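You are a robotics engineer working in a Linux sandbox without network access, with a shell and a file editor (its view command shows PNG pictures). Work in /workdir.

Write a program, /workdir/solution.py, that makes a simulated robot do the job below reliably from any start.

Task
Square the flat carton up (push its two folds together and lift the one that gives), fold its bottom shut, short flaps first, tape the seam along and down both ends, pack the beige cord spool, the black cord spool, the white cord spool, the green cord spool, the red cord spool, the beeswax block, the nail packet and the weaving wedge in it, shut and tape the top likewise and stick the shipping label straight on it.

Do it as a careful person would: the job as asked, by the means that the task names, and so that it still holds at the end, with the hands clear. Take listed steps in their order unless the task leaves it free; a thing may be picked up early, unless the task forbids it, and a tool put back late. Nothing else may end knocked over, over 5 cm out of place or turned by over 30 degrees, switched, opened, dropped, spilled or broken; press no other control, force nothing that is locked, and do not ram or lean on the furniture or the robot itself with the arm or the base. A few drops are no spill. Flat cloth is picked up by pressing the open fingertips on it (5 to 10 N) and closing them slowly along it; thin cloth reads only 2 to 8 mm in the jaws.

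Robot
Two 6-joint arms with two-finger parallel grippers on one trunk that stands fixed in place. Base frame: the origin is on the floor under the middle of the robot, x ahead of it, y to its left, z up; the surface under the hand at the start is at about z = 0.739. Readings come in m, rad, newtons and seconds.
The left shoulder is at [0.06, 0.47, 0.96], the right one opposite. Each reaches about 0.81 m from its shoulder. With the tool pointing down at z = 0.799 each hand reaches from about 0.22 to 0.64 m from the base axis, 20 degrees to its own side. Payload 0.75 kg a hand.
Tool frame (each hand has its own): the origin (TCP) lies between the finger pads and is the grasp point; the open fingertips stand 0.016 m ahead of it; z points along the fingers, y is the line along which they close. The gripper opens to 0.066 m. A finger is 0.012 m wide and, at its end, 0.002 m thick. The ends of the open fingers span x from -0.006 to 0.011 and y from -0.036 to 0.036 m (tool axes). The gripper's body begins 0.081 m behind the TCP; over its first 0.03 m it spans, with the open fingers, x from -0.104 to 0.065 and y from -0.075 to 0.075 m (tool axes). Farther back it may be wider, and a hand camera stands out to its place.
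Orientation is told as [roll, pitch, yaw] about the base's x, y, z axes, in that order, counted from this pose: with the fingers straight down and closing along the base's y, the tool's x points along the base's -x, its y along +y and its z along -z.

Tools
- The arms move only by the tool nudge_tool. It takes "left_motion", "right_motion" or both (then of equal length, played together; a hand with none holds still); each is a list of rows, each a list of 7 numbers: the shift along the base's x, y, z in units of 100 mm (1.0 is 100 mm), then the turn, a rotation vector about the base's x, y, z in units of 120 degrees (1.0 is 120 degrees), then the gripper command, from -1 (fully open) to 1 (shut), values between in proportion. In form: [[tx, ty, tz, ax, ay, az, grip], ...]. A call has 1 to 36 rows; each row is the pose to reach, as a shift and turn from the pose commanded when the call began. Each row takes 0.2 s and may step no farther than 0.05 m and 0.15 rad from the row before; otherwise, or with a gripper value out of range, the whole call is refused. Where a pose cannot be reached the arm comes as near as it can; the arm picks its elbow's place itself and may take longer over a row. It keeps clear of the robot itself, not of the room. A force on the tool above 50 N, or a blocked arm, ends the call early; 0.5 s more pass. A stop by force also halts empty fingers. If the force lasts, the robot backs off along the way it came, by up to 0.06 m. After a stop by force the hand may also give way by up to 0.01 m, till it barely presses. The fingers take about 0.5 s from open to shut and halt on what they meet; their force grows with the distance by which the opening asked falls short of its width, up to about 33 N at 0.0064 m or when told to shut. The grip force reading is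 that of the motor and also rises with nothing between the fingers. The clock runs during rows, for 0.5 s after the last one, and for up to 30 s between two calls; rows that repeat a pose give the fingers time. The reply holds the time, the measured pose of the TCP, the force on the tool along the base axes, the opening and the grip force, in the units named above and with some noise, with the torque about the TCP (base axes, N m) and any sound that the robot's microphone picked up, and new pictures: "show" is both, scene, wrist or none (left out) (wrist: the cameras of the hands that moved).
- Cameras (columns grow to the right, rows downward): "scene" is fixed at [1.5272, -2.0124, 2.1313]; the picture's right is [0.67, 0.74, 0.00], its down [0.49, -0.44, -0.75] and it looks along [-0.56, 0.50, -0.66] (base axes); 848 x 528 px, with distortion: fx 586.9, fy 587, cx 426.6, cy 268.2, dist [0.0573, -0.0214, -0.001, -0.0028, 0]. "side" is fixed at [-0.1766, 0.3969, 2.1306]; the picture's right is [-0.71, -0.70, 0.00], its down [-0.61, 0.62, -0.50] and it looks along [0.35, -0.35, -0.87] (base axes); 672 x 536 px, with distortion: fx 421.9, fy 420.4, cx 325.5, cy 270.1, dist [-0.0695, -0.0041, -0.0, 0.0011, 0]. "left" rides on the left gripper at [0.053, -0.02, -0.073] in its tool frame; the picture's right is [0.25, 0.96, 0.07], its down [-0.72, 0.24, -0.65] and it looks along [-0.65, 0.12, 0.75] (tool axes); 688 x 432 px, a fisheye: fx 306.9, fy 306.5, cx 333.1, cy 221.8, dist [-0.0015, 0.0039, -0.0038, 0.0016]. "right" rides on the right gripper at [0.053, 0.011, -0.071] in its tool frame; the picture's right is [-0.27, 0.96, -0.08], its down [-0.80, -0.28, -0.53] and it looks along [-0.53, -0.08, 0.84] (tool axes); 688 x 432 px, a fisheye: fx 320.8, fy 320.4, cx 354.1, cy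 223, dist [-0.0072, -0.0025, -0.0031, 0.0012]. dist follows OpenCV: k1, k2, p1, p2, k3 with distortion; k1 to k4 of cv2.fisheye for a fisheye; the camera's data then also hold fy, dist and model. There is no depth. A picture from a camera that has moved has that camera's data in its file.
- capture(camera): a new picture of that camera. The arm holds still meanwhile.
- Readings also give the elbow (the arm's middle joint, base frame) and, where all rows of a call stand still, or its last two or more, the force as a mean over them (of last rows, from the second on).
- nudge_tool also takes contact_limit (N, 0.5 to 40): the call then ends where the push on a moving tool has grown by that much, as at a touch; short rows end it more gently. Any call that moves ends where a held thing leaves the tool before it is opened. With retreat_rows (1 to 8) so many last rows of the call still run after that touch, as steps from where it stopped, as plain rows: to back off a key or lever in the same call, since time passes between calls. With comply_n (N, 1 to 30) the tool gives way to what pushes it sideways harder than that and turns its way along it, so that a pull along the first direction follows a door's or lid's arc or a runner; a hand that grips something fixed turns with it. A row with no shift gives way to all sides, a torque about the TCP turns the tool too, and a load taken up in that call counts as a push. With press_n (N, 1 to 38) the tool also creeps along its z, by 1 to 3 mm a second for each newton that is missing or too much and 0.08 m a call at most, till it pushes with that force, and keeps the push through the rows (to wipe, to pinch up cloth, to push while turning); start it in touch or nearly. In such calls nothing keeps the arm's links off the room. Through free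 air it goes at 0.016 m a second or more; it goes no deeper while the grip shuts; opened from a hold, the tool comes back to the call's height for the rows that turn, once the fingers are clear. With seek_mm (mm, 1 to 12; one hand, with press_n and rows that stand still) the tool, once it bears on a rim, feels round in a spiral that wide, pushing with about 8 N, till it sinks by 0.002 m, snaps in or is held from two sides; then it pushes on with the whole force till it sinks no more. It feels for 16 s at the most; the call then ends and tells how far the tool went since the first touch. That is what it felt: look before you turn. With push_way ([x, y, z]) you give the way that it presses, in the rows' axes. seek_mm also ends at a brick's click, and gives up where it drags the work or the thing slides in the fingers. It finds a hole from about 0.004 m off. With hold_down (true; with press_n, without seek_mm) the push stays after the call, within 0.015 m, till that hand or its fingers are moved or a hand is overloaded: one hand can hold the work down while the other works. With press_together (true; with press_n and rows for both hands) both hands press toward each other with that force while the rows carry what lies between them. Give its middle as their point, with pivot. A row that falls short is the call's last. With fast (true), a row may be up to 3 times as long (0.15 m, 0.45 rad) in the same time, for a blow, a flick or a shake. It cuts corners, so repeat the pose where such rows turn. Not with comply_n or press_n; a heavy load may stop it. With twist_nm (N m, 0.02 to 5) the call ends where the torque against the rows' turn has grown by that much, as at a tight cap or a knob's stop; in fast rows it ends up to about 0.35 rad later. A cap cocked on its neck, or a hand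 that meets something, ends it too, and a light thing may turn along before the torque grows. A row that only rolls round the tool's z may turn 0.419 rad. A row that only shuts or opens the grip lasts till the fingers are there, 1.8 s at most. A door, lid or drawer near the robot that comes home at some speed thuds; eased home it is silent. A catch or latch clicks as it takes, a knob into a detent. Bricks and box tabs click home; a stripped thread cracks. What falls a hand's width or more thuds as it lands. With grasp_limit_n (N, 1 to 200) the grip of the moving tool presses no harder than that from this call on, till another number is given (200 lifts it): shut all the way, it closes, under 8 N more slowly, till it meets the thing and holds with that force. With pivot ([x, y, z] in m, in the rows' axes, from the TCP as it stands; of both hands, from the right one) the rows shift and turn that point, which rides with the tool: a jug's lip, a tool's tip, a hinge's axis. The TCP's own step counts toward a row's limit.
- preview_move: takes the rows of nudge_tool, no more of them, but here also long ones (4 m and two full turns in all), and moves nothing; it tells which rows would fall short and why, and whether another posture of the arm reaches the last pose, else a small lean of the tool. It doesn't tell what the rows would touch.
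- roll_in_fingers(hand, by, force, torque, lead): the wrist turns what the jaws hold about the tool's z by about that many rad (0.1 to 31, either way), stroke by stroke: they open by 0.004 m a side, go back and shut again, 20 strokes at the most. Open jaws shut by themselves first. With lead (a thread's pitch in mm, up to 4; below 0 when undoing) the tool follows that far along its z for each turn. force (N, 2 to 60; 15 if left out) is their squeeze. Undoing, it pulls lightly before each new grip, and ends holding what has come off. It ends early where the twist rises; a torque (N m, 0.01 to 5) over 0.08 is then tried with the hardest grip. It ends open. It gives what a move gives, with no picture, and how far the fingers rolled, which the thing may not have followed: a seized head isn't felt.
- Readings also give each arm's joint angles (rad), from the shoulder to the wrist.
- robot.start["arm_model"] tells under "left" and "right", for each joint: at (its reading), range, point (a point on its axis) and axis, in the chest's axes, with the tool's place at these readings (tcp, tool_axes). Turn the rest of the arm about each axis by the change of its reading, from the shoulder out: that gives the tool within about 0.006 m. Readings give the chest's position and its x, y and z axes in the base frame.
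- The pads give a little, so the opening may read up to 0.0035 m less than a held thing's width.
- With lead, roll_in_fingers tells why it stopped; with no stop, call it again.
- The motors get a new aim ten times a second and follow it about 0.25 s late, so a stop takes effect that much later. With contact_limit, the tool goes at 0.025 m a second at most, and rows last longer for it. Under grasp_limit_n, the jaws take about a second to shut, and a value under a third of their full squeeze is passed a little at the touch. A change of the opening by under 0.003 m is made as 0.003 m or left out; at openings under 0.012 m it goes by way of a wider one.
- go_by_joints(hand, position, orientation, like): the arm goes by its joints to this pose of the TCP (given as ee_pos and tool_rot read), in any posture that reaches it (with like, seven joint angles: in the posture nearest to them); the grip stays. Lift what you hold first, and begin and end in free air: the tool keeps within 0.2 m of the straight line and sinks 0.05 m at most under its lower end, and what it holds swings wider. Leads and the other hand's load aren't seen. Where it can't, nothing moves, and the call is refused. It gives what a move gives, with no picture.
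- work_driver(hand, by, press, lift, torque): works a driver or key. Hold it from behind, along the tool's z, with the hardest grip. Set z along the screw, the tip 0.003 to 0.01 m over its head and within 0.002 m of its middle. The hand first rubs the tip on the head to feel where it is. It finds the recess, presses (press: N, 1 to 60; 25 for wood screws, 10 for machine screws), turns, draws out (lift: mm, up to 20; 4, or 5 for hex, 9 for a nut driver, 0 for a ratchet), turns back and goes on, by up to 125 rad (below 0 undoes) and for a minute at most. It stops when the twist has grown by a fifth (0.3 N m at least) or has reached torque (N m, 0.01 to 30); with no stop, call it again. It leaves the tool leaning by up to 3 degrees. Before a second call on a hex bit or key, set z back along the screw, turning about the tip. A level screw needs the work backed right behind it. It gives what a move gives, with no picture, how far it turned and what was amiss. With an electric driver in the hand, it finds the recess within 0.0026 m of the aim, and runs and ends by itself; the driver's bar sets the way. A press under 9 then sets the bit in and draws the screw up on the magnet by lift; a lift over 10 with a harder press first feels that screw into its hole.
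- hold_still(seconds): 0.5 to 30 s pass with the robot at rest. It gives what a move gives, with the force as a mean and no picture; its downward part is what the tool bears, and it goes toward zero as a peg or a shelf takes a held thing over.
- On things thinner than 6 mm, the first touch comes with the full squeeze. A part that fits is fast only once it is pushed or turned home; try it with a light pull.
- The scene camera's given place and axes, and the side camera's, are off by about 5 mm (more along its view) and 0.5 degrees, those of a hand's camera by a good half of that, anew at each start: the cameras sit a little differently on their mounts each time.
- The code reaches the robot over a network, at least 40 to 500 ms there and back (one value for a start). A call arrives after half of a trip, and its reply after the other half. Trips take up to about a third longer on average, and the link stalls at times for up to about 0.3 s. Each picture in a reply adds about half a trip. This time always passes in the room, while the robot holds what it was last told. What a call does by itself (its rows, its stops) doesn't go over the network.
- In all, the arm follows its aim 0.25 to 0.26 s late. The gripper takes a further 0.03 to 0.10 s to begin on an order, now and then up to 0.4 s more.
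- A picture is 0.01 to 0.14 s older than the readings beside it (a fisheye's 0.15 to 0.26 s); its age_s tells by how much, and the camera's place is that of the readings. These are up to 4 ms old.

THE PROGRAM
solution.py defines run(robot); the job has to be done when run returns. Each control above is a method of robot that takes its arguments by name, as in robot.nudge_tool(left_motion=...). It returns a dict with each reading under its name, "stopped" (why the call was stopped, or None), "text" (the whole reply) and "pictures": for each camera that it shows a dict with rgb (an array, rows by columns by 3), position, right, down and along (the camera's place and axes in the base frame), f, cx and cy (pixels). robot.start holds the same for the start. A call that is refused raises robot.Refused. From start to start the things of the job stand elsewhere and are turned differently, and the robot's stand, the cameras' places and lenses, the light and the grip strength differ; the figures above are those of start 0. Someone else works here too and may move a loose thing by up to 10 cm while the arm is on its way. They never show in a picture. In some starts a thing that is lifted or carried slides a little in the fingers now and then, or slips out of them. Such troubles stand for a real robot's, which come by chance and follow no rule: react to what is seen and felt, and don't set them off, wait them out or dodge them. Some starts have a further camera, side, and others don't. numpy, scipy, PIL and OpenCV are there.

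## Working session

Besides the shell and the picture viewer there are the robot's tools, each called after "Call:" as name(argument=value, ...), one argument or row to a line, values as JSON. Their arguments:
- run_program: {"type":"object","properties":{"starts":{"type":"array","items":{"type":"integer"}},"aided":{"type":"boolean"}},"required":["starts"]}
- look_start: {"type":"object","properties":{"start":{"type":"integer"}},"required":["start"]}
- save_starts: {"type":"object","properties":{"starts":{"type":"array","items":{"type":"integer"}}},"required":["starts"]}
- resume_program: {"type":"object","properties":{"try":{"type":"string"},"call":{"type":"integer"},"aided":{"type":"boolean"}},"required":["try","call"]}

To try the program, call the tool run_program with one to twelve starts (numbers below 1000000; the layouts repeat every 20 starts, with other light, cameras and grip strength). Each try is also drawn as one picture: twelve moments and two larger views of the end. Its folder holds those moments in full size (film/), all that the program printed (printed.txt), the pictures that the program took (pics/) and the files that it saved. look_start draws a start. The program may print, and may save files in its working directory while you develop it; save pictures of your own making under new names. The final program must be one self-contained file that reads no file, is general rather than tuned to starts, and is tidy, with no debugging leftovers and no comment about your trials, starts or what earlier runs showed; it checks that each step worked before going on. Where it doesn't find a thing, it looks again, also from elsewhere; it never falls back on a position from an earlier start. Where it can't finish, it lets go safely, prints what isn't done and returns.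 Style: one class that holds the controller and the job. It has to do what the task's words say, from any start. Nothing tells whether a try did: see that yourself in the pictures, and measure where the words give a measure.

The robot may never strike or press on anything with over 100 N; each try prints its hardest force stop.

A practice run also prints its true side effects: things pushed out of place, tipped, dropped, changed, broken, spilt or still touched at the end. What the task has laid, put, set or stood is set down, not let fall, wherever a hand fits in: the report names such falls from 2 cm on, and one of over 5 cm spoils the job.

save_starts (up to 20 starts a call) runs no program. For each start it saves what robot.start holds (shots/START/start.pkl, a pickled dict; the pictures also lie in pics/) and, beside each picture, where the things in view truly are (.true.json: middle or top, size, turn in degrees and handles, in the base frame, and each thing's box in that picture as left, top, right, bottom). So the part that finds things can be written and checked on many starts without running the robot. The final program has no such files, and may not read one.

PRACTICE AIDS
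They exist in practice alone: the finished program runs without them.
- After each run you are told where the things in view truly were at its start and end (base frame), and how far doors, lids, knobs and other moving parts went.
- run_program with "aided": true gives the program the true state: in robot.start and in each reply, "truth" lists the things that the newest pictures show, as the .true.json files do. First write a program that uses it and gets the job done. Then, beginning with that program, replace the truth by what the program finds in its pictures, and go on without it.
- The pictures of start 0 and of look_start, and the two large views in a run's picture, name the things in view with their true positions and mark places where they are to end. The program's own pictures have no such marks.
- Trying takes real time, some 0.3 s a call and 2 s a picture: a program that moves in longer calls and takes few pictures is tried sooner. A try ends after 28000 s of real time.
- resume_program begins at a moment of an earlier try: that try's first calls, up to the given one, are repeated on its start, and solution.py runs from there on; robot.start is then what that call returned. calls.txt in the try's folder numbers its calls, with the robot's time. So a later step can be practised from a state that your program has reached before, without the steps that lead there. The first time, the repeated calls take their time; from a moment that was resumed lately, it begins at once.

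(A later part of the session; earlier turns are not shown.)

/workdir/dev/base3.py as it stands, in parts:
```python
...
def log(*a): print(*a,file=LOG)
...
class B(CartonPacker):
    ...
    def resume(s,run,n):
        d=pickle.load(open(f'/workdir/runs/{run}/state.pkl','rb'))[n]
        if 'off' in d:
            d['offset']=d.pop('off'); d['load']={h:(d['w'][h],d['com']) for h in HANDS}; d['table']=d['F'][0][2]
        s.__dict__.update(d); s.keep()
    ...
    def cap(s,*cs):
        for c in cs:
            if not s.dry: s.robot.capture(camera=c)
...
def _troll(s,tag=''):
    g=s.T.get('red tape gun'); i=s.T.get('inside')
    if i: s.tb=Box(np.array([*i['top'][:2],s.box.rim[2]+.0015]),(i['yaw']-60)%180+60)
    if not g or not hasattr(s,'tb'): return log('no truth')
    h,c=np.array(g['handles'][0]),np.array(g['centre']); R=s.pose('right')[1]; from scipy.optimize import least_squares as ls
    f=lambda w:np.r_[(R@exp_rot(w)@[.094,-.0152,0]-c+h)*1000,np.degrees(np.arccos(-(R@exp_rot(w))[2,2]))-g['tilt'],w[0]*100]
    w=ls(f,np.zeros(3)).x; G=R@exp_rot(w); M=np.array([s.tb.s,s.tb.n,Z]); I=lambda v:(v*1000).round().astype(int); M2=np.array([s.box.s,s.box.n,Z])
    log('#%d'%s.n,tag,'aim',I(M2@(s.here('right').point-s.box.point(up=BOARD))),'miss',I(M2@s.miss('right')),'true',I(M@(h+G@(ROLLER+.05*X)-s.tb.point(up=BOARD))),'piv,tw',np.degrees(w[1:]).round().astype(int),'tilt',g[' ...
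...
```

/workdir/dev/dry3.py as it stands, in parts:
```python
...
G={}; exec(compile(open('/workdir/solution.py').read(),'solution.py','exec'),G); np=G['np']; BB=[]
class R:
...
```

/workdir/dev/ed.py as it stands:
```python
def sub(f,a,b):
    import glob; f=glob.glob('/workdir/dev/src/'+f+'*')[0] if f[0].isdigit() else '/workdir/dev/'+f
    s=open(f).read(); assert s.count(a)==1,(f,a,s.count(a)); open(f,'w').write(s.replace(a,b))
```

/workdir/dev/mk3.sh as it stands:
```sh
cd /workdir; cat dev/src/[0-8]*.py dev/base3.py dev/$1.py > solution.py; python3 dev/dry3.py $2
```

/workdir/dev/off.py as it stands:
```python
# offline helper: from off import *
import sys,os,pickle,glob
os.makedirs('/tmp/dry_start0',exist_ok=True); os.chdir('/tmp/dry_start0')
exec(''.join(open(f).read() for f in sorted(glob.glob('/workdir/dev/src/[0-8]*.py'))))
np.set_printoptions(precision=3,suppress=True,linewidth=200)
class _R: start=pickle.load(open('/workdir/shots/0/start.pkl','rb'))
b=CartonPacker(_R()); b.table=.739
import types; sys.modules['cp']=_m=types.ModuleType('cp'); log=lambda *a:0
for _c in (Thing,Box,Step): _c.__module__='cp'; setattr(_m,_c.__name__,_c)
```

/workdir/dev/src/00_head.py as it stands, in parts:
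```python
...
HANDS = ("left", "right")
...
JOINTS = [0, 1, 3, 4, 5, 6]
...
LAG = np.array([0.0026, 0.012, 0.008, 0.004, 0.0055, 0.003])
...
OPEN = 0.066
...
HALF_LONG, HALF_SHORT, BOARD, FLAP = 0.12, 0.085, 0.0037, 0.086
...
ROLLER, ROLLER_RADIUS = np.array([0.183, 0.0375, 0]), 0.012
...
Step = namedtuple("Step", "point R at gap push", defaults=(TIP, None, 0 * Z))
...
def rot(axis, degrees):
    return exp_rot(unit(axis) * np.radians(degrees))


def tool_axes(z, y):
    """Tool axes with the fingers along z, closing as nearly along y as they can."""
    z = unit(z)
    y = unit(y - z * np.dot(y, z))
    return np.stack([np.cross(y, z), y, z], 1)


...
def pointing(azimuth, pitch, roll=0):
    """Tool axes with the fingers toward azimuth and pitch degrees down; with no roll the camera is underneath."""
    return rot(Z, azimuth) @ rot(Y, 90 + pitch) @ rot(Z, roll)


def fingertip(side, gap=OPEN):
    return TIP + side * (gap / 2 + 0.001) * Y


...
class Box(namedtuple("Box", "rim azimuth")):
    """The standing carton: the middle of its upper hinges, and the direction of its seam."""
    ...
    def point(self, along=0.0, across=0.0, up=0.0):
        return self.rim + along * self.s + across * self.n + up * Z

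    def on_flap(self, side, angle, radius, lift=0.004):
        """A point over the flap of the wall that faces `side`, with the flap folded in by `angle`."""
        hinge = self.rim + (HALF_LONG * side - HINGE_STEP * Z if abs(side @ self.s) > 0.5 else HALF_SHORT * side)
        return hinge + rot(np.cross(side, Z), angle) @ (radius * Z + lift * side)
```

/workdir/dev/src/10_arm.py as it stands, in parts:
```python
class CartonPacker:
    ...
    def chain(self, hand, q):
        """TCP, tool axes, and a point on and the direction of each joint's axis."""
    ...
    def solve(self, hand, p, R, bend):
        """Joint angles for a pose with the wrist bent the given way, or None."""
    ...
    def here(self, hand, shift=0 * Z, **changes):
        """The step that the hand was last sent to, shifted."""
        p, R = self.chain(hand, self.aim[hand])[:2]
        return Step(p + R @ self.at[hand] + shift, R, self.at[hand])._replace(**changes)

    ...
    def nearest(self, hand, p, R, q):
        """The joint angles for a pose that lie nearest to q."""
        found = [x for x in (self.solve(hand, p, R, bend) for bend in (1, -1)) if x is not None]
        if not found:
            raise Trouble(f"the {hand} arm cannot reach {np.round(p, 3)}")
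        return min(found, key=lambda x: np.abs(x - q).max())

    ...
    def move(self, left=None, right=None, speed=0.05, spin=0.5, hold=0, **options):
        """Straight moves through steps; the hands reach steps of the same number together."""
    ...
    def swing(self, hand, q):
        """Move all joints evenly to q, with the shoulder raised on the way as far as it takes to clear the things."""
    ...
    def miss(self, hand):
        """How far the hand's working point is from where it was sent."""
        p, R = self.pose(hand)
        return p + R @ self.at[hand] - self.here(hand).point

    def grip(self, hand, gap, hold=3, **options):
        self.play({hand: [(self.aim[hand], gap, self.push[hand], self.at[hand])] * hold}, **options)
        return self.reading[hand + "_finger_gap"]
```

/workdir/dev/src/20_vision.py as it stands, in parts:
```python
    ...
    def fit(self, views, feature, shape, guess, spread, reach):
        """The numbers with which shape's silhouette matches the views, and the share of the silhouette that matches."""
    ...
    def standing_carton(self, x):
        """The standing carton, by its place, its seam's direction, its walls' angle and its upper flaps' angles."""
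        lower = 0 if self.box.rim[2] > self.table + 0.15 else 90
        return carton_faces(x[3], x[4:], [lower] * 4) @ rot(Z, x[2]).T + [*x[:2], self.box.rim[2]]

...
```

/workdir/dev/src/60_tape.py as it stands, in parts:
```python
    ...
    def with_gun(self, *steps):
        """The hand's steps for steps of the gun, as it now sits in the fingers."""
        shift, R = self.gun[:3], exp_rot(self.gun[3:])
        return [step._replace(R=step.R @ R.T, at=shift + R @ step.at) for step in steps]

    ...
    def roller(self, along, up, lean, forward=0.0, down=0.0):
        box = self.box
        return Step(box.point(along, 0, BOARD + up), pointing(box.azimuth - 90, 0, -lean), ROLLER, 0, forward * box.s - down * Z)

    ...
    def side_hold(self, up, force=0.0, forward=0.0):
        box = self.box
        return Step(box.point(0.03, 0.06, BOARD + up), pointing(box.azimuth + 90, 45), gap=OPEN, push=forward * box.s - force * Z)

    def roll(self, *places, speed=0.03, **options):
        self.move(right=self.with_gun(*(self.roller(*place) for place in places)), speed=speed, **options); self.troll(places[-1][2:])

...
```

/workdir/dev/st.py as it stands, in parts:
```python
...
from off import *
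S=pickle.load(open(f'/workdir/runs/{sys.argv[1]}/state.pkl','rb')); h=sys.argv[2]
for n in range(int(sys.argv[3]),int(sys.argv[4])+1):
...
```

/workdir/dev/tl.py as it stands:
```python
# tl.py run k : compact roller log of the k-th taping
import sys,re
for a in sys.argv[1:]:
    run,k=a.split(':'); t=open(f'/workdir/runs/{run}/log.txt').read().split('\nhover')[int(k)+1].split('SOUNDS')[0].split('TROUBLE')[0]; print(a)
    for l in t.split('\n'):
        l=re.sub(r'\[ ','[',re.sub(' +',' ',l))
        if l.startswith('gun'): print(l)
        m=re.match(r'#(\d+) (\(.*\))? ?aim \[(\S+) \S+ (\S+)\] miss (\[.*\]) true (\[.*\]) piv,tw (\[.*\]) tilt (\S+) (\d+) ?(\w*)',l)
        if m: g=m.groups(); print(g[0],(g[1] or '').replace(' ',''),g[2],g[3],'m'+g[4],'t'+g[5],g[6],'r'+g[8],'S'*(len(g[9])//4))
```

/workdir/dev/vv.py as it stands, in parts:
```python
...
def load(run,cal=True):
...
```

```bash
cd /workdir && python3 - <<'E'
import sys; sys.path.insert(0,'dev')
from off import *
for r,ns in(('069_start26',(218,219,220,221,222)),('069_start21',(219,220,221,222,223))):
    S=pickle.load(open(f'/workdir/runs/{r}/state.pkl','rb'))
    for n in ns:
        s=S[n]; q=np.array(s['reading']['right_joint angles'])[JOINTS]; print(n,'aim',s['aim']['right'],'lead',(s['lead']['right']/LAG).round(1),'err',((q+s['offset']['right']-s['aim']['right'])*1000).round(),s['reading']['right_wrist_force'])
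b.__dict__.update(s); q=s['aim']['right']
for a in np.arange(-.104,.113,.018):
    st=b.with_gun(b.roller(a,.01,np.interp(a,[-.05,.03,.112],[14,16,24])))[0]; q=b.nearest('right',st.point-st.R@st.at,st.R,q); p,R,P,A=b.chain('right',q); print('%.3f'%a,q,np.cross(A,st.point-P)[:,2].round(2))
E
```

```text
218 aim [ 0.734  0.112  1.743 -0.895 -0.218  0.579] lead [ 1. -1.  1.  1.  1. -1.] err [  3.  11.  -1. -19.  12.  16.] [4.2, 3.3, -0.7]
219 aim [ 0.875  0.093  1.796 -0.168 -0.176 -0.118] lead [ 1. -1.  1.  1.  1. -1.] err [ -0.  -2.  -2.  27.   9. -39.] [4.8, 2.6, 2.9]
220 aim [ 0.875  0.093  1.796 -0.168 -0.176 -0.118] lead [ 1. -1.  1.  1.  1. -1.] err [  4.  -2.  -2.  32.   9. -41.] [3.5, 2.7, 3.0]
221 aim [ 1.111  0.102  1.786  0.891 -0.27  -1.157] lead [ 1.  1. -1.  1. -1. -1.] err [ -1.   4.  -7.  10.  -2. -32.] [0.2, -2.6, 4.0]
222 aim [ 1.388  0.209  1.661  1.308 -0.522 -1.652] lead [ 1.  1. -1.  1. -1. -1.] err [ -0.   3.  -4.  12.   8. -30.] [0.1, -5.5, 2.3]
219 aim [ 0.721  0.162  1.794 -0.542 -0.395  0.256] lead [ 1. -1.  1.  1.  1. -1.] err [ 8.  2.  1.  3. 12. 10.] [4.1, 4.7, 1.4]
220 aim [ 0.861  0.137  1.839 -0.166 -0.369 -0.09 ] lead [ 1. -1.  1.  1.  1. -1.] err [  4.  -4.   1.  20.   9. -28.] [4.9, 3.3, 2.1]
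221 aim [ 0.861  0.137  1.839 -0.166 -0.369 -0.09 ] lead [ 1. -1.  1.  1.  1. -1.] err [ 7. -6.  4. 10.  9. -9.] [3.2, 3.7, 4.3]
222 aim [ 1.092  0.141  1.837  0.452 -0.404 -0.691] lead [ 1.  1. -1.  1. -1. -1.] err [  2.   2.  -3.   8.   2. -12.] [0.0, -4.9, 3.4]
223 aim [ 1.362  0.233  1.726  0.948 -0.562 -1.268] lead [ 1.  1. -1.  1. -1. -1.] err [  3.   1.  -4.   6.  -1. -16.] [0.5, -5.2, 3.1]
-0.104 [ 0.721  0.164  1.798 -0.534 -0.4    0.247] [ 0.   -0.58 -0.48  0.03 -0.18 -0.01]
-0.086 [ 0.767  0.152  1.814 -0.42  -0.385  0.144] [ 0.   -0.58 -0.48  0.02 -0.19 -0.01]
-0.068 [ 0.813  0.143  1.828 -0.298 -0.373  0.031] [ 0.   -0.58 -0.48  0.01 -0.19 -0.01]
-0.050 [ 0.861  0.136  1.837 -0.168 -0.365 -0.088] [ 0.   -0.58 -0.48  0.   -0.2  -0.01]
-0.032 [ 0.913  0.131  1.844 -0.021 -0.363 -0.231] [ 0.   -0.58 -0.48 -0.01 -0.2  -0.01]
-0.014 [ 0.965  0.13   1.846  0.125 -0.367 -0.374] [ 0.   -0.57 -0.48 -0.02 -0.2  -0.01]
0.004 [ 1.017  0.131  1.844  0.267 -0.377 -0.512] [ 0.   -0.57 -0.48 -0.03 -0.2  -0.01]
0.022 [ 1.069  0.136  1.839  0.401 -0.392 -0.641] [ 0.   -0.57 -0.47 -0.04 -0.19 -0.01]
0.040 [ 1.127  0.146  1.828  0.537 -0.416 -0.785] [ 0.   -0.57 -0.47 -0.05 -0.18 -0.02]
0.058 [ 1.189  0.161  1.81   0.666 -0.448 -0.931] [ 0.   -0.57 -0.46 -0.07 -0.17 -0.02]
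0.076 [ 1.249  0.18   1.787  0.776 -0.484 -1.059] [ 0.   -0.57 -0.46 -0.09 -0.16 -0.03]
0.094 [ 1.307  0.204  1.758  0.871 -0.521 -1.173] [ 0.   -0.57 -0.45 -0.1  -0.14 -0.04]
0.112 [ 1.362  0.231  1.724  0.953 -0.56  -1.274] [ 0.   -0.57 -0.44 -0.12 -0.13 -0.04]
```

```bash
cd /workdir && cat > dev/f20.py <<'E'
def exp(b):
    if b.dry: return
    b.resume('069_start26',220); B.troll=lambda *a:0
    def go(*p,**k):
        b.sounds=''; b.roll(*p,**k); return (b.sounds.replace('rip','r').replace('snap','S').replace(',','').replace(' ','') or '.')
    log(12,*[go((a,.004,14,1,12)) for a in np.arange(-.04,.101,.01)])
    for F in (7,5.5,4,2.5):
        o=[go((.1,.03,14)),go((0,.03,14)),go((-.1,.03,14)),go((-.1,.004,14,0,12),hold=2),'|']
        for a in np.arange(-.09,.101,.01): o.append(go((a,.004,14,1,F))+'%.0f'%b.reading['right_wrist_force'][2])
        log(F,*o); _troll(b)
E
sh dev/mk3.sh f20
```

```text
dry END 0
```

Call:
resume_program(
  try="069_start26",
  call=220,
  aided=true,
)

```text
start 26: the program ran to its end; ended at 622 s after 22 calls; force stops 0; side effects: mo carton back bottom is still touched; mo gun is still touched; picture: runs/070_start26/film.png
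truly, at the start (base frame, m): flat carton middle [0.43, 0.1, 0.745], turned -98.0 degrees; beige cord spool middle [0.445, 0.257, 0.766], turned -73.0 degrees; flat carton inside top [0.386, 0.106, 0.832], turned -98.0 degrees; black cord spool middle [0.634, 0.379, 0.766], turned -57.0 degrees; white cord spool middle [0.326, 0.384, 0.766], turned -23.0 degrees; green cord spool middle [0.354, 0.302, 0.766], turned 70.0 degrees; red cord spool middle [0.39, 0.479, 0.766], turned 118.0 degrees; beeswax block middle [0.536, 0.261, 0.755], turned -103.0 degrees; nail packet middle [0.502, 0.405, 0.759], turned -1.0 degrees; weaving wedge middle [0.615, 0.241, 0.754], turned -91.0 degrees; shipping label middle [0.483, -0.301, 0.818], turned -101.0 degrees; flat carton back bottom flap middle [0.314, -0.056, 0.755], turned to 0.0 degrees (shut 90.0, open 0.0); flat carton back wall middle [0.407, -0.068, 0.755], turned to 178.0 degrees (shut 90.0, open 0.0); flat carton right bottom flap middle [0.314, -0.091, 0.748], turned to -0.0 degrees (shut 90.0, open 0.0); flat carton front bottom flap middle [0.337, 0.113, 0.745], turned to 0.0 degrees (shut 90.0, open 0.0); flat carton back top flap middle [0.5, -0.081, 0.755], turned to 0.0 degrees (shut 90.0, open 0.0)
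truly, at the end (base frame, m): flat carton middle [0.337, -0.079, 0.88], turned -36.0 degrees; beige cord spool middle [0.445, 0.257, 0.766], turned -73.0 degrees; flat carton inside top [0.388, -0.009, 0.924], turned -36.0 degrees; black cord spool middle [0.634, 0.379, 0.766], turned -57.0 degrees; white cord spool middle [0.326, 0.384, 0.766], turned -23.0 degrees; green cord spool middle [0.354, 0.302, 0.766], turned 70.0 degrees; red cord spool middle [0.39, 0.479, 0.766], turned 118.0 degrees; beeswax block middle [0.536, 0.261, 0.755], turned -103.0 degrees; nail packet middle [0.502, 0.405, 0.759], turned -1.0 degrees; shipping label middle [0.483, -0.301, 0.818], turned -101.0 degrees; flat carton back bottom flap middle [0.414, 0.026, 0.93], turned to 90.3 degrees (shut 90.0, open 0.0); red tape gun middle [0.465, -0.058, 1.094], turned -37.0 degrees; flat carton back wall middle [0.44, 0.061, 0.88], turned to 90.4 degrees (shut 90.0, open 0.0); flat carton left bottom flap middle [0.325, 0.037, 0.926], turned to 90.0 degrees (shut 90.0, open 0.0); flat carton front bottom flap middle [0.363, -0.044, 0.93], turned to 90.2 degrees (shut 90.0, open 0.0); flat carton left wall middle [0.29, 0.063, 0.88], turned to 89.6 degrees (shut 90.0, open 0.0)
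truly, parts that move: flat carton back bottom flap turns from 90 (shut) to 0 (open) degrees: 0 at the start, 0 to 90.3 on the way, 90.3 at the end; flat carton back wall turns from 90 (shut) to 0 (open) degrees: 178 at the start, 45 to 178 on the way, 90.4 at the end; flat carton right bottom flap turns from 90 (shut) to 0 (open) degrees: -0 at the start, -0 to 96.9 on the way, 87.4 at the end; flat carton front bottom flap turns from 90 (shut) to 0 (open) degrees: 0 at the start, 0 to 90.3 on the way, 90.2 at the end; flat carton back top flap turns from 90 (shut) to 0 (open) degrees: 0 at the start, 0 to 0 on the way, 0 at the end; flat carton left bottom flap turns from 90 (shut) to 0 (open) degrees: 0 at the start, -0.1 to 96.8 on the way, 90 at the end; flat carton left wall turns from 90 (shut) to 0 (open) degrees: 2 at the start, 2 to 135 on the way, 89.6 at the end; flat carton front top flap turns from 90 (shut) to 0 (open) degrees: 0 at the start, 0 to 0 on the way, 0 at the end
```

```bash
cd /workdir && cat runs/070*/log.txt | cut -c1-200
```

```text
12 . r . r . r . r . r . r . r .
FAIL #242 [('exp', 1337), ('go', 1333), ('roll', 992), ('move', 403), ('line', 338)] Trouble('the right wrist cannot follow the way to [ 0.44  -0.034  0.937]')
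```

```bash
cd /workdir && cat > dev/f20.py <<'E'
def exp(b):
    b.resume('069_start26',220); B.troll=lambda *a:0
    def snd(): s=b.sounds; b.sounds=''; return (s.replace('rip','r').replace('snap','S').replace(',','').replace(' ','') or '.')
    def go(*p,**k): b.roll(*p,**k); return snd()
    def to(*p):
        s=b.with_gun(b.roller(*p))[0]; b.swing('right',b.solve('right',s.point-s.R@s.at,s.R,-1)); return snd()
    snd(); a0=-.04
    for F in (7,5.5,4,2.5,1):
        o=[go((a,.004,14,1,F))+'%.0f'%b.reading['right_wrist_force'][2] for a in np.arange(a0,.101,.01)]; a0=-.09
        o+=['|',go((.1,.018,14)),go((.1,.03,14)),to(.05,.03,14),to(0,.03,14),to(-.05,.03,14),to(-.1,.03,14),go((-.1,.004,14,0,12),hold=2)]
        log(F,*o)
E
sh dev/mk3.sh f20 6
```

```text
dry END 350
```

Call:
resume_program(
  try="069_start26",
  call=220,
)

```text
start 26: the program ran to its end; ended at 763 s after 130 calls; force stops 0; side effects: mo carton back bottom is still touched; mo gun is still touched; picture: runs/071_start26/film.png
truly, at the start (base frame, m): flat carton middle [0.43, 0.1, 0.745], turned -98.0 degrees; beige cord spool middle [0.445, 0.257, 0.766], turned -73.0 degrees; flat carton inside top [0.386, 0.106, 0.832], turned -98.0 degrees; black cord spool middle [0.634, 0.379, 0.766], turned -57.0 degrees; white cord spool middle [0.326, 0.384, 0.766], turned -23.0 degrees; green cord spool middle [0.354, 0.302, 0.766], turned 70.0 degrees; red cord spool middle [0.39, 0.479, 0.766], turned 118.0 degrees; beeswax block middle [0.536, 0.261, 0.755], turned -103.0 degrees; nail packet middle [0.502, 0.405, 0.759], turned -1.0 degrees; weaving wedge middle [0.615, 0.241, 0.754], turned -91.0 degrees; shipping label middle [0.483, -0.301, 0.818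], turned -101.0 degrees; flat carton back bottom flap middle [0.314, -0.056, 0.755], turned to 0.0 degrees (shut 90.0, open 0.0); flat carton back wall middle [0.407, -0.068, 0.755], turned to 178.0 degrees (shut 90.0, open 0.0); flat carton right bottom flap middle [0.314, -0.091, 0.748], turned to -0.0 degrees (shut 90.0, open 0.0); flat carton front bottom flap middle [0.337, 0.113, 0.745], turned to 0.0 degrees (shut 90.0, open 0.0); flat carton back top flap middle [0.5, -0.081, 0.755], turned to 0.0 degrees (shut 90.0, open 0.0)
truly, at the end (base frame, m): flat carton middle [0.338, -0.079, 0.88], turned -36.0 degrees; beige cord spool middle [0.445, 0.257, 0.766], turned -73.0 degrees; flat carton inside top [0.388, -0.009, 0.924], turned -36.0 degrees; black cord spool middle [0.634, 0.379, 0.766], turned -57.0 degrees; green cord spool middle [0.354, 0.302, 0.766], turned 70.0 degrees; red cord spool middle [0.39, 0.479, 0.766], turned 118.0 degrees; beeswax block middle [0.536, 0.261, 0.755], turned -103.0 degrees; nail packet middle [0.502, 0.405, 0.759], turned -1.0 degrees; shipping label middle [0.483, -0.301, 0.818], turned -101.0 degrees; flat carton back bottom flap middle [0.415, 0.026, 0.93], turned to 90.3 degrees (shut 90.0, open 0.0); red tape gun middle [0.488, -0.075, 1.094], turned -38.0 degrees; flat carton back wall middle [0.441, 0.061, 0.88], turned to 90.6 degrees (shut 90.0, open 0.0); flat carton left bottom flap middle [0.325, 0.037, 0.926], turned to 90.0 degrees (shut 90.0, open 0.0); flat carton front bottom flap middle [0.363, -0.044, 0.93], turned to 90.1 degrees (shut 90.0, open 0.0); flat carton left wall middle [0.29, 0.062, 0.88], turned to 89.4 degrees (shut 90.0, open 0.0); flat carton back top flap middle [0.441, 0.062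, 0.786], turned to -1.2 degrees (shut 90.0, open 0.0)
truly, parts that move: flat carton back bottom flap turns from 90 (shut) to 0 (open) degrees: 0 at the start, 0 to 90.3 on the way, 90.3 at the end; flat carton back wall turns from 90 (shut) to 0 (open) degrees: 178 at the start, 90.3 to 178 on the way, 90.6 at the end; flat carton right bottom flap turns from 90 (shut) to 0 (open) degrees: -0 at the start, -0 to -0 on the way, -0 at the end; flat carton front bottom flap turns from 90 (shut) to 0 (open) degrees: 0 at the start, 0 to 90.3 on the way, 90.1 at the end; flat carton back top flap turns from 90 (shut) to 0 (open) degrees: 0 at the start, -1.4 to 0 on the way, -1.2 at the end; flat carton left bottom flap turns from 90 (shut) to 0 (open) degrees: 90 at the start, 90 to 90 on the way, 90 at the end; flat carton left wall turns from 90 (shut) to 0 (open) degrees: 89.7 at the start, 89.4 to 89.7 on the way, 89.4 at the end; flat carton right wall turns from 90 (shut) to 0 (open) degrees: 89.7 at the start, 89.4 to 89.7 on the way, 89.4 at the end
```

```bash
cd /workdir && cat runs/071*/log.txt | cut -c1-200
```

```text
7 r3 .4 r3 .3 r2 r2 .2 .3 r4 .4 r3 .3 r4 .2 r4 | . . . S . . r
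5.5 .1 r-0 .1 r2 .2 r2 .1 r2 .2 r1 r-0 .0 .1 r1 .2 r1 .1 r2 .2 r1 | . . . S . . r
4 .1 r-0 .0 r-1 .-1 r2 .1 .0 r0 r-1 .-2 .-0 r-0 r0 .-0 r-1 r-1 .-0 r-0 .0 | . . . S . . r
2.5 .0 .-1 .-1 r-2 r-1 .-2 .-2 .-2 .-2 .-2 .-4 .-3 .-0 .-1 .-1 S-2 .-2 .-2 .-2 .-2 | . . . . . . r
1 .-2 .-2 .-2 .-2 .-2 .-3 .-3 .-3 .-2 S-4 .-5 .-4 .-3 .-3 .-2 .-2 .-4 .-3 .-4 .-4 | . . . . . . r
END 350
```

```bash
cd /workdir
python3 dev/tl.py 069_start28:0 | tail -9;  python3 dev/tl.py 069_start28:1 | tail -7; python3 dev/tl.py 069_start28:2 | tail -7; python3 dev/tl.py 069_start26:1 | tail -7; python3 dev/tl.py 069_start23:0  069_start23:2; grep -A3 'TROUBLE #691' runs/069_start23/log.txt | cut -c1-150
```

```text
222 (16,1,7) 30 7 m[0 -1 -1] t[24 4 10] [-5 -2] r9 
223 (24,1,7) 112 7 m[1 0 -1] t[109 7 10] [-6 -1] r11 
224 (58,) 146 -16 m[5 0 0] t[150 7 -9] [-5 -1] r11 
225 (58,-3) 136 -16 m[-1 1 -10] t[136 8 -21] [-5 -1] r12 
226 (58,-5) 135 -16 m[0 1 -10] t[137 9 -22] [-6 0] r12 
227 (58,-5,1) 135 -42 m[-1 1 -5] t[136 10 -42] [-6 0] r12 
228 (48,-5) 135 -42 m[-5 2 -9] t[136 11 -50] [-6 2] r12 
229 (43,-5) 135 -42 m[-4 2 -8] t[137 11 -49] [-6 2] r12 S
230 (25,) 166 60 m[1 1 -3] t[171 9 59] [-6 2] r12 S
359 (58,) 146 -16 m[3 0 0] t[151 3 -8] [-6 -1] r8 
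360 (58,-3) 136 -16 m[-3 1 -10] t[135 8 -18] [-6 -1] r9 
361 (58,-5) 133 -16 m[-2 1 -9] t[137 7 -21] [-6 1] r9 
362 (58,-5,1) 133 -42 m[-4 1 -4] t[135 9 -42] [-6 1] r9 
363 (48,-5) 133 -42 m[-5 1 -9] t[134 8 -49] [-6 1] r9 
364 (43,-5) 133 -42 m[-5 1 -8] t[136 9 -48] [-7 2] r9 S
365 (25,) 166 60 m[1 0 -3] t[174 7 59] [-6 2] r9 S
495 (58,-5) 132 -16 m[-4 1 -10] t[135 8 -21] [-6 0] r8 
496 (58,-6.5) 132 -16 m[-8 2 -9] t[136 8 -25] [-6 3] r8 
497 (58,-8) 132 -16 m[-12 2 -11] t[134 9 -31] [-6 4] r8 
498 (58,-10) 132 -16 m[-18 3 -11] t[134 11 -37] [-6 7] r9 
499 (58,-10,1) 132 -42 m[-21 3 -5] t[137 10 -60] [-6 9] r10 
500 (48,-10) 132 -42 m[-23 3 -10] t[137 10 -63] [-5 9] r10 S
501 (25,) 166 60 m[0 1 -4] t[195 8 54] [-5 9] r10 S
625 (58,-3) 136 -16 m[2 0 -10] t[135 7 -18] [-4 -1] r10 
626 (58,-5) 138 -16 m[0 0 -8] t[134 5 -17] [-4 -1] r10 
627 (58,-6.5) 138 -16 m[-3 1 -9] t[136 8 -18] [-5 0] r10 
628 (58,-8) 138 -16 m[-9 2 -10] t[136 9 -28] [-4 4] r11 
629 (58,-8,1) 138 -42 m[-9 4 -3] t[136 12 -47] [-4 3] r11 
630 (48,-8) 138 -42 m[-15 1 -11] t[138 9 -59] [-4 6] r11 S
631 (25,) 166 60 m[0 1 -5] t[180 9 55] [-5 6] r11 S
069_start23:0
gun [-3. -1. 1.] [-6. -0. -0.] 0.47
210  -166 40 m[1 1 -1] t[-175 10 37] [-1 -2] r0 
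211 (-38,) -156 -36 m[0 -1 1] t[-162 11 -41] [-2 -2] r0 
212 (-38,3) -136 -36 m[5 0 -8] t[-140 12 -52] [-2 -3] r1 
213 (-38,5) -131 -36 m[0 0 -8] t[-139 12 -53] [-2 -3] r1 
214 (-38,5) -131 4 m[1 1 -12] t[-139 16 -16] [-3 -3] r1 
215 (-38,5) -131 8 m[1 2 -12] t[-137 18 -12] [-3 -2] r1 
216 (-38,5) -131 12 m[2 1 -11] t[-139 18 -8] [-3 -3] r2 
217 (-38,5) -131 16 m[10 4 -1] t[-130 20 4] [-3 -3] r2 
218 (-28,0,7) -104 12 m[-19 -3 -1] t[-133 11 2] [-2 -3] r3 
219 (14,0,7) -104 12 m[-23 -10 -20] t[-138 2 -9] [-2 -3] r3 
220 (14,1,7) -50 4 m[-63 -16 -20] t[-137 10 -14] [-8 -7] r4 
222 (16,1,7) 30 4 m[-52 -1 -1] t[-121 29 9] [-9 -9] r4 
223 (24,1,7) 112 4 m[-25 1 0] t[-14 37 13] [-9 -10] r4 S
224 (58,) 146 -16 m[-1 2 17] t[62 44 12] [-9 -6] r4 S
225 (58,-3) 136 -16 m[-20 5 16] t[33 45 14] [-10 -6] r4 S
226 (58,-5) 128 -16 m[-29 5 16] t[16 44 12] [-10 -6] r4 S
227 (58,-6.5) 128 -16 m[-34 5 16] t[10 43 13] [-9 -6] r4 S
228 (58,-8) 128 -16 m[-40 5 15] t[6 44 11] [-10 -5] r4 S
229 (58,-10) 128 -16 m[-40 5 15] t[6 44 11] [-10 -5] r4 S
230 (58,-12) 128 -16 m[-40 5 16] t[6 45 11] [-10 -5] r4 S
069_start23:2
gun [-4. -2. 2.] [-7. -0. -0.] 0.5
671  -166 40 m[1 1 1] t[-176 12 39] [-2 -2] r12 S
672 (-38,) -156 -36 m[1 1 1] t[-162 12 -39] [-2 -2] r0 
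673 (-38,3) -136 -36 m[3 -1 -7] t[-139 10 -49] [-2 -2] r0 
674 (-38,5) -133 -36 m[1 -1 -7] t[-139 9 -49] [-2 -2] r0 
675 (-38,6.5) -133 -36 m[1 0 -9] t[-140 10 -53] [-2 -2] r1 
676 (-38,6.5) -133 4 m[10 -1 -13] t[-141 29 -27] [-9 -7] r1 
677 (-38,6.5) -133 8 m[9 1 -12] t[-142 30 -22] [-9 -7] r1 
678 (-38,6.5) -133 12 m[10 1 -12] t[-141 31 -18] [-9 -7] r1 
679 (-28,0,7) -104 12 m[-16 -12 -26] t[-142 17 -30] [-9 -7] r1 
680 (14,0,7) -104 12 m[-12 -10 -20] t[-139 18 -8] [-9 -7] r1 
681 (14,1,7) -50 4 m[-59 -16 -17] t[-140 15 -9] [-11 -9] r2 
683 (16,1,7) 30 4 m[9 0 -4] t[-65 -20 2] [-4 -11] r2 
684 (24,1,7) 112 4 m[-33 2 -1] t[-34 -47 12] [-4 -11] r2 S
685 (58,) 146 -16 m[-2 5 30] t[70 -72 26] [-19 -3] r2 S
686 (58,-3) 136 -16 m[6 3 30] t[71 -74 25] [-19 -3] r2 S
687 (58,-5) 141 -16 m[-2 6 32] t[69 -69 27] [-19 -3] r2 S
688 (58,-6.5) 141 -16 m[-2 6 32] t[69 -69 27] [-19 -3] r2 S
689 (58,-8) 141 -16 m[-4 7 32] t[70 -67 27] [-19 -3] r2 S
690 (58,-10) 141 -16 m[-8 9 33] t[70 -62 29] [-20 -2] r2 S
691 (58,-12) 141 -16 m[-23 10 37] t[72 -43 33] [-23 -1] r2 S
TROUBLE #691 [('tape', 1057), ('tape_seam', 1039), ('lay_tape', 1021)] Trouble('the tape does not stick to the wall')
gun [ 4. -0.  7.] [  0. -32.   0.] 0.64
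#698  aim [94 12 38] miss [  4   1 -11] true [82 -4 49] piv,tw [-34  -2] tilt 21 2 snap
TROUBLE #698 [('withdraw', 1205), ('return_gun', 972), ('gun_steps', 930)] Trouble("the tape gun's place is out of reach")
```

```bash
cd /workdir && python3 - <<'E'
import sys; sys.path.insert(0,'dev')
from ed import sub
sub('base3.py','''    log('#%d'%s.n,tag,'aim\'''','''    if tag=='get': return I(M@(h+G@(ROLLER+.05*X)-s.tb.point(up=BOARD)))
    log('#%d'%s.n,tag,'aim\'''')
E
cat > dev/f20.py <<'E'
def exp(b):
    b.resume('069_start26',220); B.troll=lambda *a:0
    def snd(): s=b.sounds; b.sounds=''; return (s.replace('rip','r').replace('snap','S').replace(',','').replace(' ',''))
    def go(*p,k=2,**o): b.roll(*p,**o); return '%d'%_troll(b,'get')[k]+snd()
    def to(*p):
        s=b.with_gun(b.roller(*p))[0]; b.swing('right',b.nearest('right',s.point-s.R@s.at,s.R,np.array([.7,0,1.8,0,0,0]))); return snd()
    snd()
    def last(F,lean):
        b.roll((0.12, .012, 30), (0.146, .012, lean), (0.146, -0.012, lean), speed=0.05)
        log('last',F,lean,snd(),*[go((.136,-.012,lean,-f),hold=2,left=b.side_hold(0,16,f/2)) for f in range(2,F+1)],'|',*[go((.136,-u,lean,-F)) for u in np.arange(.017,.06,.005)],'|',*[go((.136,-.057,l,-F),spin=.2) for l in range(lean-5,38,-5)])
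        b.roll((.14, -0.057, 45), (0.166, -0.03, 45), (0.166, 0.06, 25), left=b.side_hold(0, 16), speed=0.08)
        b.move(right=b.with_gun(Step(b.box.point(0, -0.03, 0.07), pointing(b.box.azimuth - 90, -15), ROLLER), b.roller(-0.166, 0.04, -25)), speed=0.12); log(snd())
    def first(F,lean):
        b.roll((-0.156, -0.04, lean), speed=0.06)
        log('first',F,lean,*[go((-.132,-.04,lean,f),hold=2) for f in range(2,F+1)],'|',*[go((-.132,u,lean,F)) for u in np.arange(-.035,-.004,.005)],'|',go((-.143,-.005,lean),(-.143,.024,-25),(-.108,.024,14),k=0),go((-.108,.008,14,0,10),hold=1,k=0))
    log('top',*[go((a,.004,np.interp(a,[0,.112],[14,24]),1,10),k=0) for a in np.arange(-.028,.113,.02)]); last(6,58)
    first(6,-38)
    log('top',*[go((a,.004,np.interp(a,[0,.112],[14,24]),1,10),k=0,speed=.012) for a in (-.03,.04,.112)]); last(6,68)
    first(6,-50)
E
sh dev/mk3.sh f20 6
```

```text
dry END 305
```

Call:
resume_program(
  try="069_start26",
  call=220,
  aided=true,
)

```text
start 26: the program ran to its end; ended at 735 s after 85 calls; force stops 0; side effects: mo carton back bottom is still touched; mo gun is still touched; picture: runs/072_start26/film.png
truly, at the start (base frame, m): flat carton middle [0.43, 0.1, 0.745], turned -98.0 degrees; beige cord spool middle [0.445, 0.257, 0.766], turned -73.0 degrees; flat carton inside top [0.386, 0.106, 0.832], turned -98.0 degrees; black cord spool middle [0.634, 0.379, 0.766], turned -57.0 degrees; white cord spool middle [0.326, 0.384, 0.766], turned -23.0 degrees; green cord spool middle [0.354, 0.302, 0.766], turned 70.0 degrees; red cord spool middle [0.39, 0.479, 0.766], turned 118.0 degrees; beeswax block middle [0.536, 0.261, 0.755], turned -103.0 degrees; nail packet middle [0.502, 0.405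, 0.759], turned -1.0 degrees; weaving wedge middle [0.615, 0.241, 0.754], turned -91.0 degrees; shipping label middle [0.483, -0.301, 0.818], turned -101.0 degrees; flat carton back bottom flap middle [0.314, -0.056, 0.755], turned to 0.0 degrees (shut 90.0, open 0.0); flat carton back wall middle [0.407, -0.068, 0.755], turned to 178.0 degrees (shut 90.0, open 0.0); flat carton right bottom flap middle [0.314, -0.091, 0.748], turned to -0.0 degrees (shut 90.0, open 0.0); flat carton front bottom flap middle [0.337, 0.113, 0.745], turned to 0.0 degrees (shut 90.0, open 0.0); flat carton back top flap middle [0.5, -0.081, 0.755], turned to 0.0 degrees (shut 90.0, open 0.0)
truly, at the end (base frame, m): flat carton middle [0.337, -0.08, 0.88], turned -36.0 degrees; beige cord spool middle [0.445, 0.257, 0.766], turned -73.0 degrees; flat carton inside top [0.388, -0.01, 0.924], turned -36.0 degrees; black cord spool middle [0.634, 0.379, 0.766], turned -57.0 degrees; green cord spool middle [0.354, 0.302, 0.766], turned 70.0 degrees; red cord spool middle [0.39, 0.479, 0.766], turned 118.0 degrees; beeswax block middle [0.536, 0.261, 0.755], turned -103.0 degrees; nail packet middle [0.502, 0.405, 0.759], turned -1.0 degrees; weaving wedge middle [0.615, 0.241, 0.754], turned -91.0 degrees; shipping label middle [0.483, -0.301, 0.818], turned -101.0 degrees; flat carton back bottom flap middle [0.414, 0.025, 0.93], turned to 90.3 degrees (shut 90.0, open 0.0); flat carton back wall middle [0.439, 0.06, 0.88], turned to 90.5 degrees (shut 90.0, open 0.0); red tape gun middle [0.501, -0.092, 1.067], turned -52.0 degrees; flat carton left bottom flap middle [0.324, 0.036, 0.926], turned to 90.0 degrees (shut 90.0, open 0.0); flat carton front bottom flap middle [0.362,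 -0.045, 0.93], turned to 90.0 degrees (shut 90.0, open 0.0); flat carton left wall middle [0.289, 0.061, 0.88], turned to 89.5 degrees (shut 90.0, open 0.0)
truly, parts that move: flat carton back bottom flap turns from 90 (shut) to 0 (open) degrees: 0 at the start, 0 to 90.3 on the way, 90.3 at the end; flat carton back wall turns from 90 (shut) to 0 (open) degrees: 178 at the start, 90.3 to 178 on the way, 90.5 at the end; flat carton right bottom flap turns from 90 (shut) to 0 (open) degrees: -0 at the start, -0 to -0 on the way, -0 at the end; flat carton front bottom flap turns from 90 (shut) to 0 (open) degrees: 0 at the start, 0 to 90.3 on the way, 90 at the end; flat carton back top flap turns from 90 (shut) to 0 (open) degrees: 0 at the start, -2.1 to 0 on the way, -2.1 at the end; flat carton left bottom flap turns from 90 (shut) to 0 (open) degrees: 90 at the start, 90 to 90 on the way, 90 at the end; flat carton left wall turns from 90 (shut) to 0 (open) degrees: 89.7 at the start, 89.5 to 89.7 on the way, 89.5 at the end; flat carton right wall turns from 90 (shut) to 0 (open) degrees: 89.7 at the start, 89.5 to 89.7 on the way, 89.5 at the end
```

```bash
cd /workdir && cat runs/072*/log.txt | cut -c1-250
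```

```text
top -46r -28r -4r 11r 32r 53r 71r 91r
last 6 58  -9 -9 -9 -10 -18 | -17 -20 -27 -31 -37 -42 -47 -53 -57 | -66 -65 -64S

first 6 -38 -52 -53 -54 -55 -55 | -55 -50 -44 -38 -35 -29 -24 | -117 -119r
top -127 -20rrr 59rrrr
last 6 68  -15 -15 -17Sr -18 -28r | -29 -34 -37 -44r -47 -51 -58 -64 -70 | -78 -77 -78 -71 -66
S
first 6 -50 -64 -66 -66 -68 -68 | -68 -65 -61 -57 -51 -48 -41 | -120 -138
END 305
```

```bash
cd /workdir
cat > dev/tr.py <<'E'
# tr.py run a b : per call truth of box and hands
import sys; sys.path.insert(0,'/workdir/dev')
from off import *
S=pickle.load(open(f'/workdir/runs/{sys.argv[1]}/state.pkl','rb')); I=lambda v:str((np.array(v)*1000).round().astype(int).tolist()).replace(' ','')
for n in range(int(sys.argv[2]),int(sys.argv[3])+1):
    b.__dict__.update(S[n]); T=b.T; i=T.get('inside',{})
    print(n,'t%.0f'%b.reading['time'],*['%s%s%s F%s g%.0f'%(h[0],I(b.here(h).point-b.table*Z),I(b.miss(h)),I(np.array(b.reading[h+'_wrist_force'])/1000),b.reading[h+'_finger_gap']*1000) for h in HANDS if len(sys.argv)<5 or h[0] in sys.argv[4]],i and I(i['top']),i.get('yaw'),T.get('flat carton',{}).get('tilt'),*sorted('%s=%.0f'%(n[0]+n.split()[1][0].upper(),t['now']) for n,t in T.items() if 'now' in t and abs(t['now'])>.5 and abs(t['now']-90)>.6))
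E
python3 dev/tr.py 069_start20 137 142; python3 dev/tr.py 069_start26 139 142
```

```text
137 t373 l[429,197,439][2,-1,-2] F[-3,1,-1] g66 r[429,-198,439][0,0,0] F[-5,-1,-2] g66 [387,-16,920] -60.0 90 rW=88
138 t382 l[298,118,341][0,0,-1] F[-2,2,0] g66 r[429,-198,439][0,0,0] F[-6,-1,-3] g66 [387,-16,920] -60.0 90 lW=88
139 t384 l[303,121,332][1,1,-1] F[-5,4,-4] g66 r[429,-198,439][0,0,0] F[-5,-1,-3] g66 [387,-16,920] -60.0 90 lW=88
140 t390 l[303,121,332][1,1,-1] F[-3,5,-4] g66 r[466,-164,308][1,-1,-2] F[-9,-3,-3] g66 [387,-16,920] -60.0 90 rW=88
141 t391 l[313,104,253][1,2,0] F[0,0,3] g66 r[456,-146,242][1,0,-3] F[6,3,1] g66 [387,-16,920] -60.0 90 lW=88 rW=88
142 t398 l[381,-4,155][0,1,-2] F[-6,8,-2] g66 r[418,-80,177][0,0,-1] F[1,0,1] g66 [362,35,920] -59.0 90 bW=93 rB=4 rW=87
139 t355 l[303,124,332][1,1,0] F[-2,2,0] g66 r[429,-197,435][0,0,-3] F[-5,0,-2] g66 [381,-24,924] -62.0 90 fB=1
140 t361 l[303,124,332][1,1,0] F[-1,1,0] g66 r[461,-165,308][1,0,-2] F[-10,-3,-2] g66 [381,-24,924] -62.0 90 fB=1
141 t362 l[313,107,253][0,0,0] F[1,0,3] g66 r[451,-146,242][1,-1,-1] F[3,1,1] g66 [381,-24,924] -62.0 90 fB=1
142 t368 l[378,-3,155][1,0,2] F[-5,8,1] g66 r[414,-79,177][3,1,2] F[1,0,4] g66 [381,-23,924] -62.0 90 bW=91 lB=97 rB=97 rW=89
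```

```bash
cd /workdir && head -14 runs/069_start20/log.txt | tr -s ' ' | cut -c1-120; python3 - <<'E'
import sys; sys.path.insert(0,'dev')
from vv import *
for r in('069_start20','069_start26','069_start21'):
    b,V,T=load(r); b.box=Box(np.array([.384,-.021,b.table+.187]),119); print(r,b.table,b.offset,(b.mount['left']*1000).round())
    for vs in(V[28:30],V[30:32],V[28:32]):
        print(b.fit(vs,warmth,lambda x:b.standing_carton(x[:8])+x[8]*Z,[.384,-.021,119,90,0,0,0,0,0],[.05,.05,15,8,15,15,15,15,.02],25))
    del V
E
```

```text
== STEP 0 find the things #1 t1 pic0
cal [ 0.432 0.097 0.738 -3.48 ] 0.9807029634734665
== STEP 1 square the carton up #90 t212 pic26
room [ 0.4 0.085 0.738 -0. ] 0.006
#95 L693 l [-2 1 -5] r [ 1 -2 -3] 0 [0.36, 0.085, 0.828] -89.0 bW=178 lW=2 rW=2
flat [ 0.401 0.084 0.738 -0. 2. ] 0.91
#108 L719 l [-1 2 1] r [ 0 -1 2] 0 [0.36, 0.085, 0.828] -89.0 lW=2 rW=2
#109 L721 l [ 1 -2 1] r [ 2 -1 0] 0 [0.36, 0.085, 0.828] -89.0 lW=2 rW=2
#110 L724 l [ 2 -3 1] r [ 2 -1 0] 0 [0.36, 0.085, 0.828] -89.0 lW=2 rW=2
#111 L724 l [ 8 5 -1] r [ 8 -6 0] 0 [0.36, 0.084, 0.828] -89.0 bW=178 lW=2 rW=2
#112 L726 l [ 4 -2 -1] r [4 0 0] 0 [0.36, 0.084, 0.828] -90.0 bW=178 lW=2 rW=2
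#113 L726 l [ 4 -2 0] r [5 1 1] 0 [0.362, 0.084, 0.828] -90.0 bW=178 lW=2 rW=2
#114 L731 l [ 3 -1 2] r [2 1 1] 1 [0.36, 0.061, 0.829] -90.0 bW=149 lW=31 rW=31
span 0.40910908541106483 0.3962314740710357
069_start20 0.7384309062559259 {'left': array([-0.006,  0.003, -0.005,  0.037,  0.013, -0.071]), 'right': array([-0.027, -0.001, -0.004,  0.052,  0.057, -0.062])} [-3.  4. -0. -4. -2.  0.]
(array([  0.384,  -0.022, 119.491,  88.203,  -1.556,   0.545,   0.955,   1.143,  -0.   ]), np.float64(0.7827715355805244))
(array([  0.383,  -0.021, 120.033,  86.445,   1.139,   0.583,   0.761,   0.615,   0.   ]), np.float64(0.8326180257510729))
(array([  0.384,  -0.021, 119.728,  87.183,  -0.007,   0.875,   1.469,   1.294,   0.   ]), np.float64(0.8087121212121212))
069_start26 0.7420980793580926 {'left': array([-0.002,  0.003,  0.004, -0.035,  0.026,  0.006]), 'right': array([ 0.022,  0.003,  0.004, -0.019, -0.044,  0.015])} [-1.  1.  2.  1.  1. -0.]
(array([  0.381,  -0.02 , 118.538,  89.617,   0.195,   2.726,   2.968,   0.375,   0.003]), np.float64(0.7808219178082192))
(array([  0.381,  -0.019, 118.621,  89.117,   1.13 ,   1.741,  -0.174,   1.266,   0.   ]), np.float64(0.7877551020408163))
(array([  0.382,  -0.02 , 118.5  ,  89.364,  -0.827,   1.935,   0.742,   0.204,   0.001]), np.float64(0.794392523364486))
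069_start21 0.7360752323823568 {'left': array([ 0.005,  0.006, -0.011,  0.014, -0.027, -0.005]), 'right': array([-0.023, -0.005,  0.01 ,  0.013,  0.001, -0.031])} [ 3.  4. -1. -2.  2. -0.]
(array([  0.384,  -0.022, 118.31 ,  89.573,  -1.062,   2.043,  -1.568,   0.493,  -0.   ]), np.float64(0.7979094076655052))
(array([  0.384,  -0.019, 118.405,  89.266,   3.235,   0.354,   0.528,   1.764,  -0.   ]), np.float64(0.8754863813229572))
(array([  0.384,  -0.02 , 118.397,  89.093,   2.772,   1.118,   0.718,   1.71 ,   0.001]), np.float64(0.8493975903614458))
```

```bash
cd /workdir && cat > dev/f20.py <<'E'
def exp(b):
    b.resume('069_start20',141); box=b.box; s,n=box.s,box.n
    def plug(point): return Step(point, rot(s, 8) @ rot(n, -20) @ tool_axes(-Z, -s), fingertip(-1), OPEN)
    def backstop(point): return Step(point, rot(n, 33) @ tool_axes(-Z, s), fingertip(1), OPEN)
    b.cap('left','right')
    for a in range(0,61,10):
        b.move(left=plug(box.on_flap(s,a,.07)),right=backstop(box.on_flap(-s,a,np.interp(a,[30,90],[.06,.052]))),speed=.04); b.dbg()
        if a in(0,20,40): b.cap('left','right')
E
sh dev/mk3.sh f20 0
```

```text
dry END 148
```

Call:
resume_program(
  try="069_start20",
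  call=141,
  aided=true,
)

```text
start 20: the program ran to its end; ended at 405 s after 15 calls; force stops 0; side effects: mo carton left bottom is still touched; mo carton right bottom is still touched; picture: runs/073_start20/film.png
truly, at the start (base frame, m): flat carton middle [0.435, 0.1, 0.741], turned -93.0 degrees; beige cord spool middle [0.423, 0.411, 0.761], turned -72.0 degrees; flat carton inside top [0.39, 0.102, 0.828], turned -93.0 degrees; black cord spool middle [0.318, 0.325, 0.761], turned -52.0 degrees; white cord spool middle [0.34, 0.416, 0.761], turned 34.0 degrees; green cord spool middle [0.618, 0.433, 0.761], turned 58.0 degrees; red cord spool middle [0.554, 0.403, 0.761], turned 98.0 degrees; beeswax block middle [0.501, 0.32, 0.751], turned -81.0 degrees; nail packet middle [0.411, 0.338, 0.755], turned -13.0 degrees; weaving wedge middle [0.619, 0.325, 0.749], turned -83.0 degrees; shipping label middle [0.565, -0.292, 0.814], turned -93.0 degrees; flat carton back bottom flap middle [0.332, -0.065, 0.751], turned to 0.0 degrees (shut 90.0, open 0.0); flat carton back wall middle [0.426, -0.07, 0.751], turned to 178.0 degrees (shut 90.0, open 0.0); flat carton front bottom flap middle [0.341, 0.105, 0.741], turned to 0.0 degrees (shut 90.0, open 0.0); flat carton left bottom flap middle [0.347, 0.14, 0.748], turned to 0.0 degrees (shut 90.0, open 0.0); flat carton back top flap middle [0.52, -0.075, 0.751], turned to 0.0 degrees (shut 90.0, open 0.0)
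truly, at the end (base frame, m): flat carton middle [0.314, -0.057, 0.876], turned -60.0 degrees; beige cord spool middle [0.423, 0.411, 0.761], turned -72.0 degrees; flat carton inside top [0.389, -0.013, 0.92], turned -60.0 degrees; black cord spool middle [0.318, 0.325, 0.761], turned -52.0 degrees; white cord spool middle [0.34, 0.416, 0.761], turned 34.0 degrees; green cord spool middle [0.618, 0.433, 0.761], turned 58.0 degrees; red cord spool middle [0.554, 0.403, 0.761], turned 98.0 degrees; beeswax block middle [0.501, 0.32, 0.751], turned -81.0 degrees; nail packet middle [0.411, 0.338, 0.755], turned -13.0 degrees; weaving wedge middle [0.619, 0.325, 0.749], turned -83.0 degrees; shipping label middle [0.565, -0.292, 0.814], turned -93.0 degrees; flat carton right bottom flap middle [0.438, -0.094, 0.952], turned to 46.1 degrees (shut 90.0, open 0.0); flat carton left bottom flap middle [0.347, 0.055, 0.943], turned to 60.9 degrees (shut 90.0, open 0.0); flat carton right wall middle [0.452, -0.122, 0.876], turned to 87.2 degrees (shut 90.0, open 0.0); flat carton front bottom flap middle [0.314, -0.057, 0.969], turned to -0.5 degrees (shut 90.0, open 0.0); flat carton back bottom flap middle [0.468, 0.024, 0.969], turned to 0.0 degrees (shut 90.0, open 0.0)
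truly, parts that move: flat carton back bottom flap turns from 90 (shut) to 0 (open) degrees: 0 at the start, 0 to 0 on the way, 0 at the end; flat carton back wall turns from 90 (shut) to 0 (open) degrees: 178 at the start, 45 to 178 on the way, 91.9 at the end; flat carton front bottom flap turns from 90 (shut) to 0 (open) degrees: 0 at the start, -0.5 to 0.1 on the way, -0.5 at the end; flat carton left bottom flap turns from 90 (shut) to 0 (open) degrees: 0 at the start, 0 to 60.9 on the way, 60.9 at the end; flat carton back top flap turns from 90 (shut) to 0 (open) degrees: 0 at the start, 0 to 0 on the way, 0 at the end; flat carton left wall turns from 90 (shut) to 0 (open) degrees: 2 at the start, 2 to 135 on the way, 88.1 at the end; flat carton front top flap turns from 90 (shut) to 0 (open) degrees: 0 at the start, 0 to 0 on the way, 0 at the end; flat carton left top flap turns from 90 (shut) to 0 (open) degrees: 0 at the start, 0 to 0 on the way, 0 at the end
```

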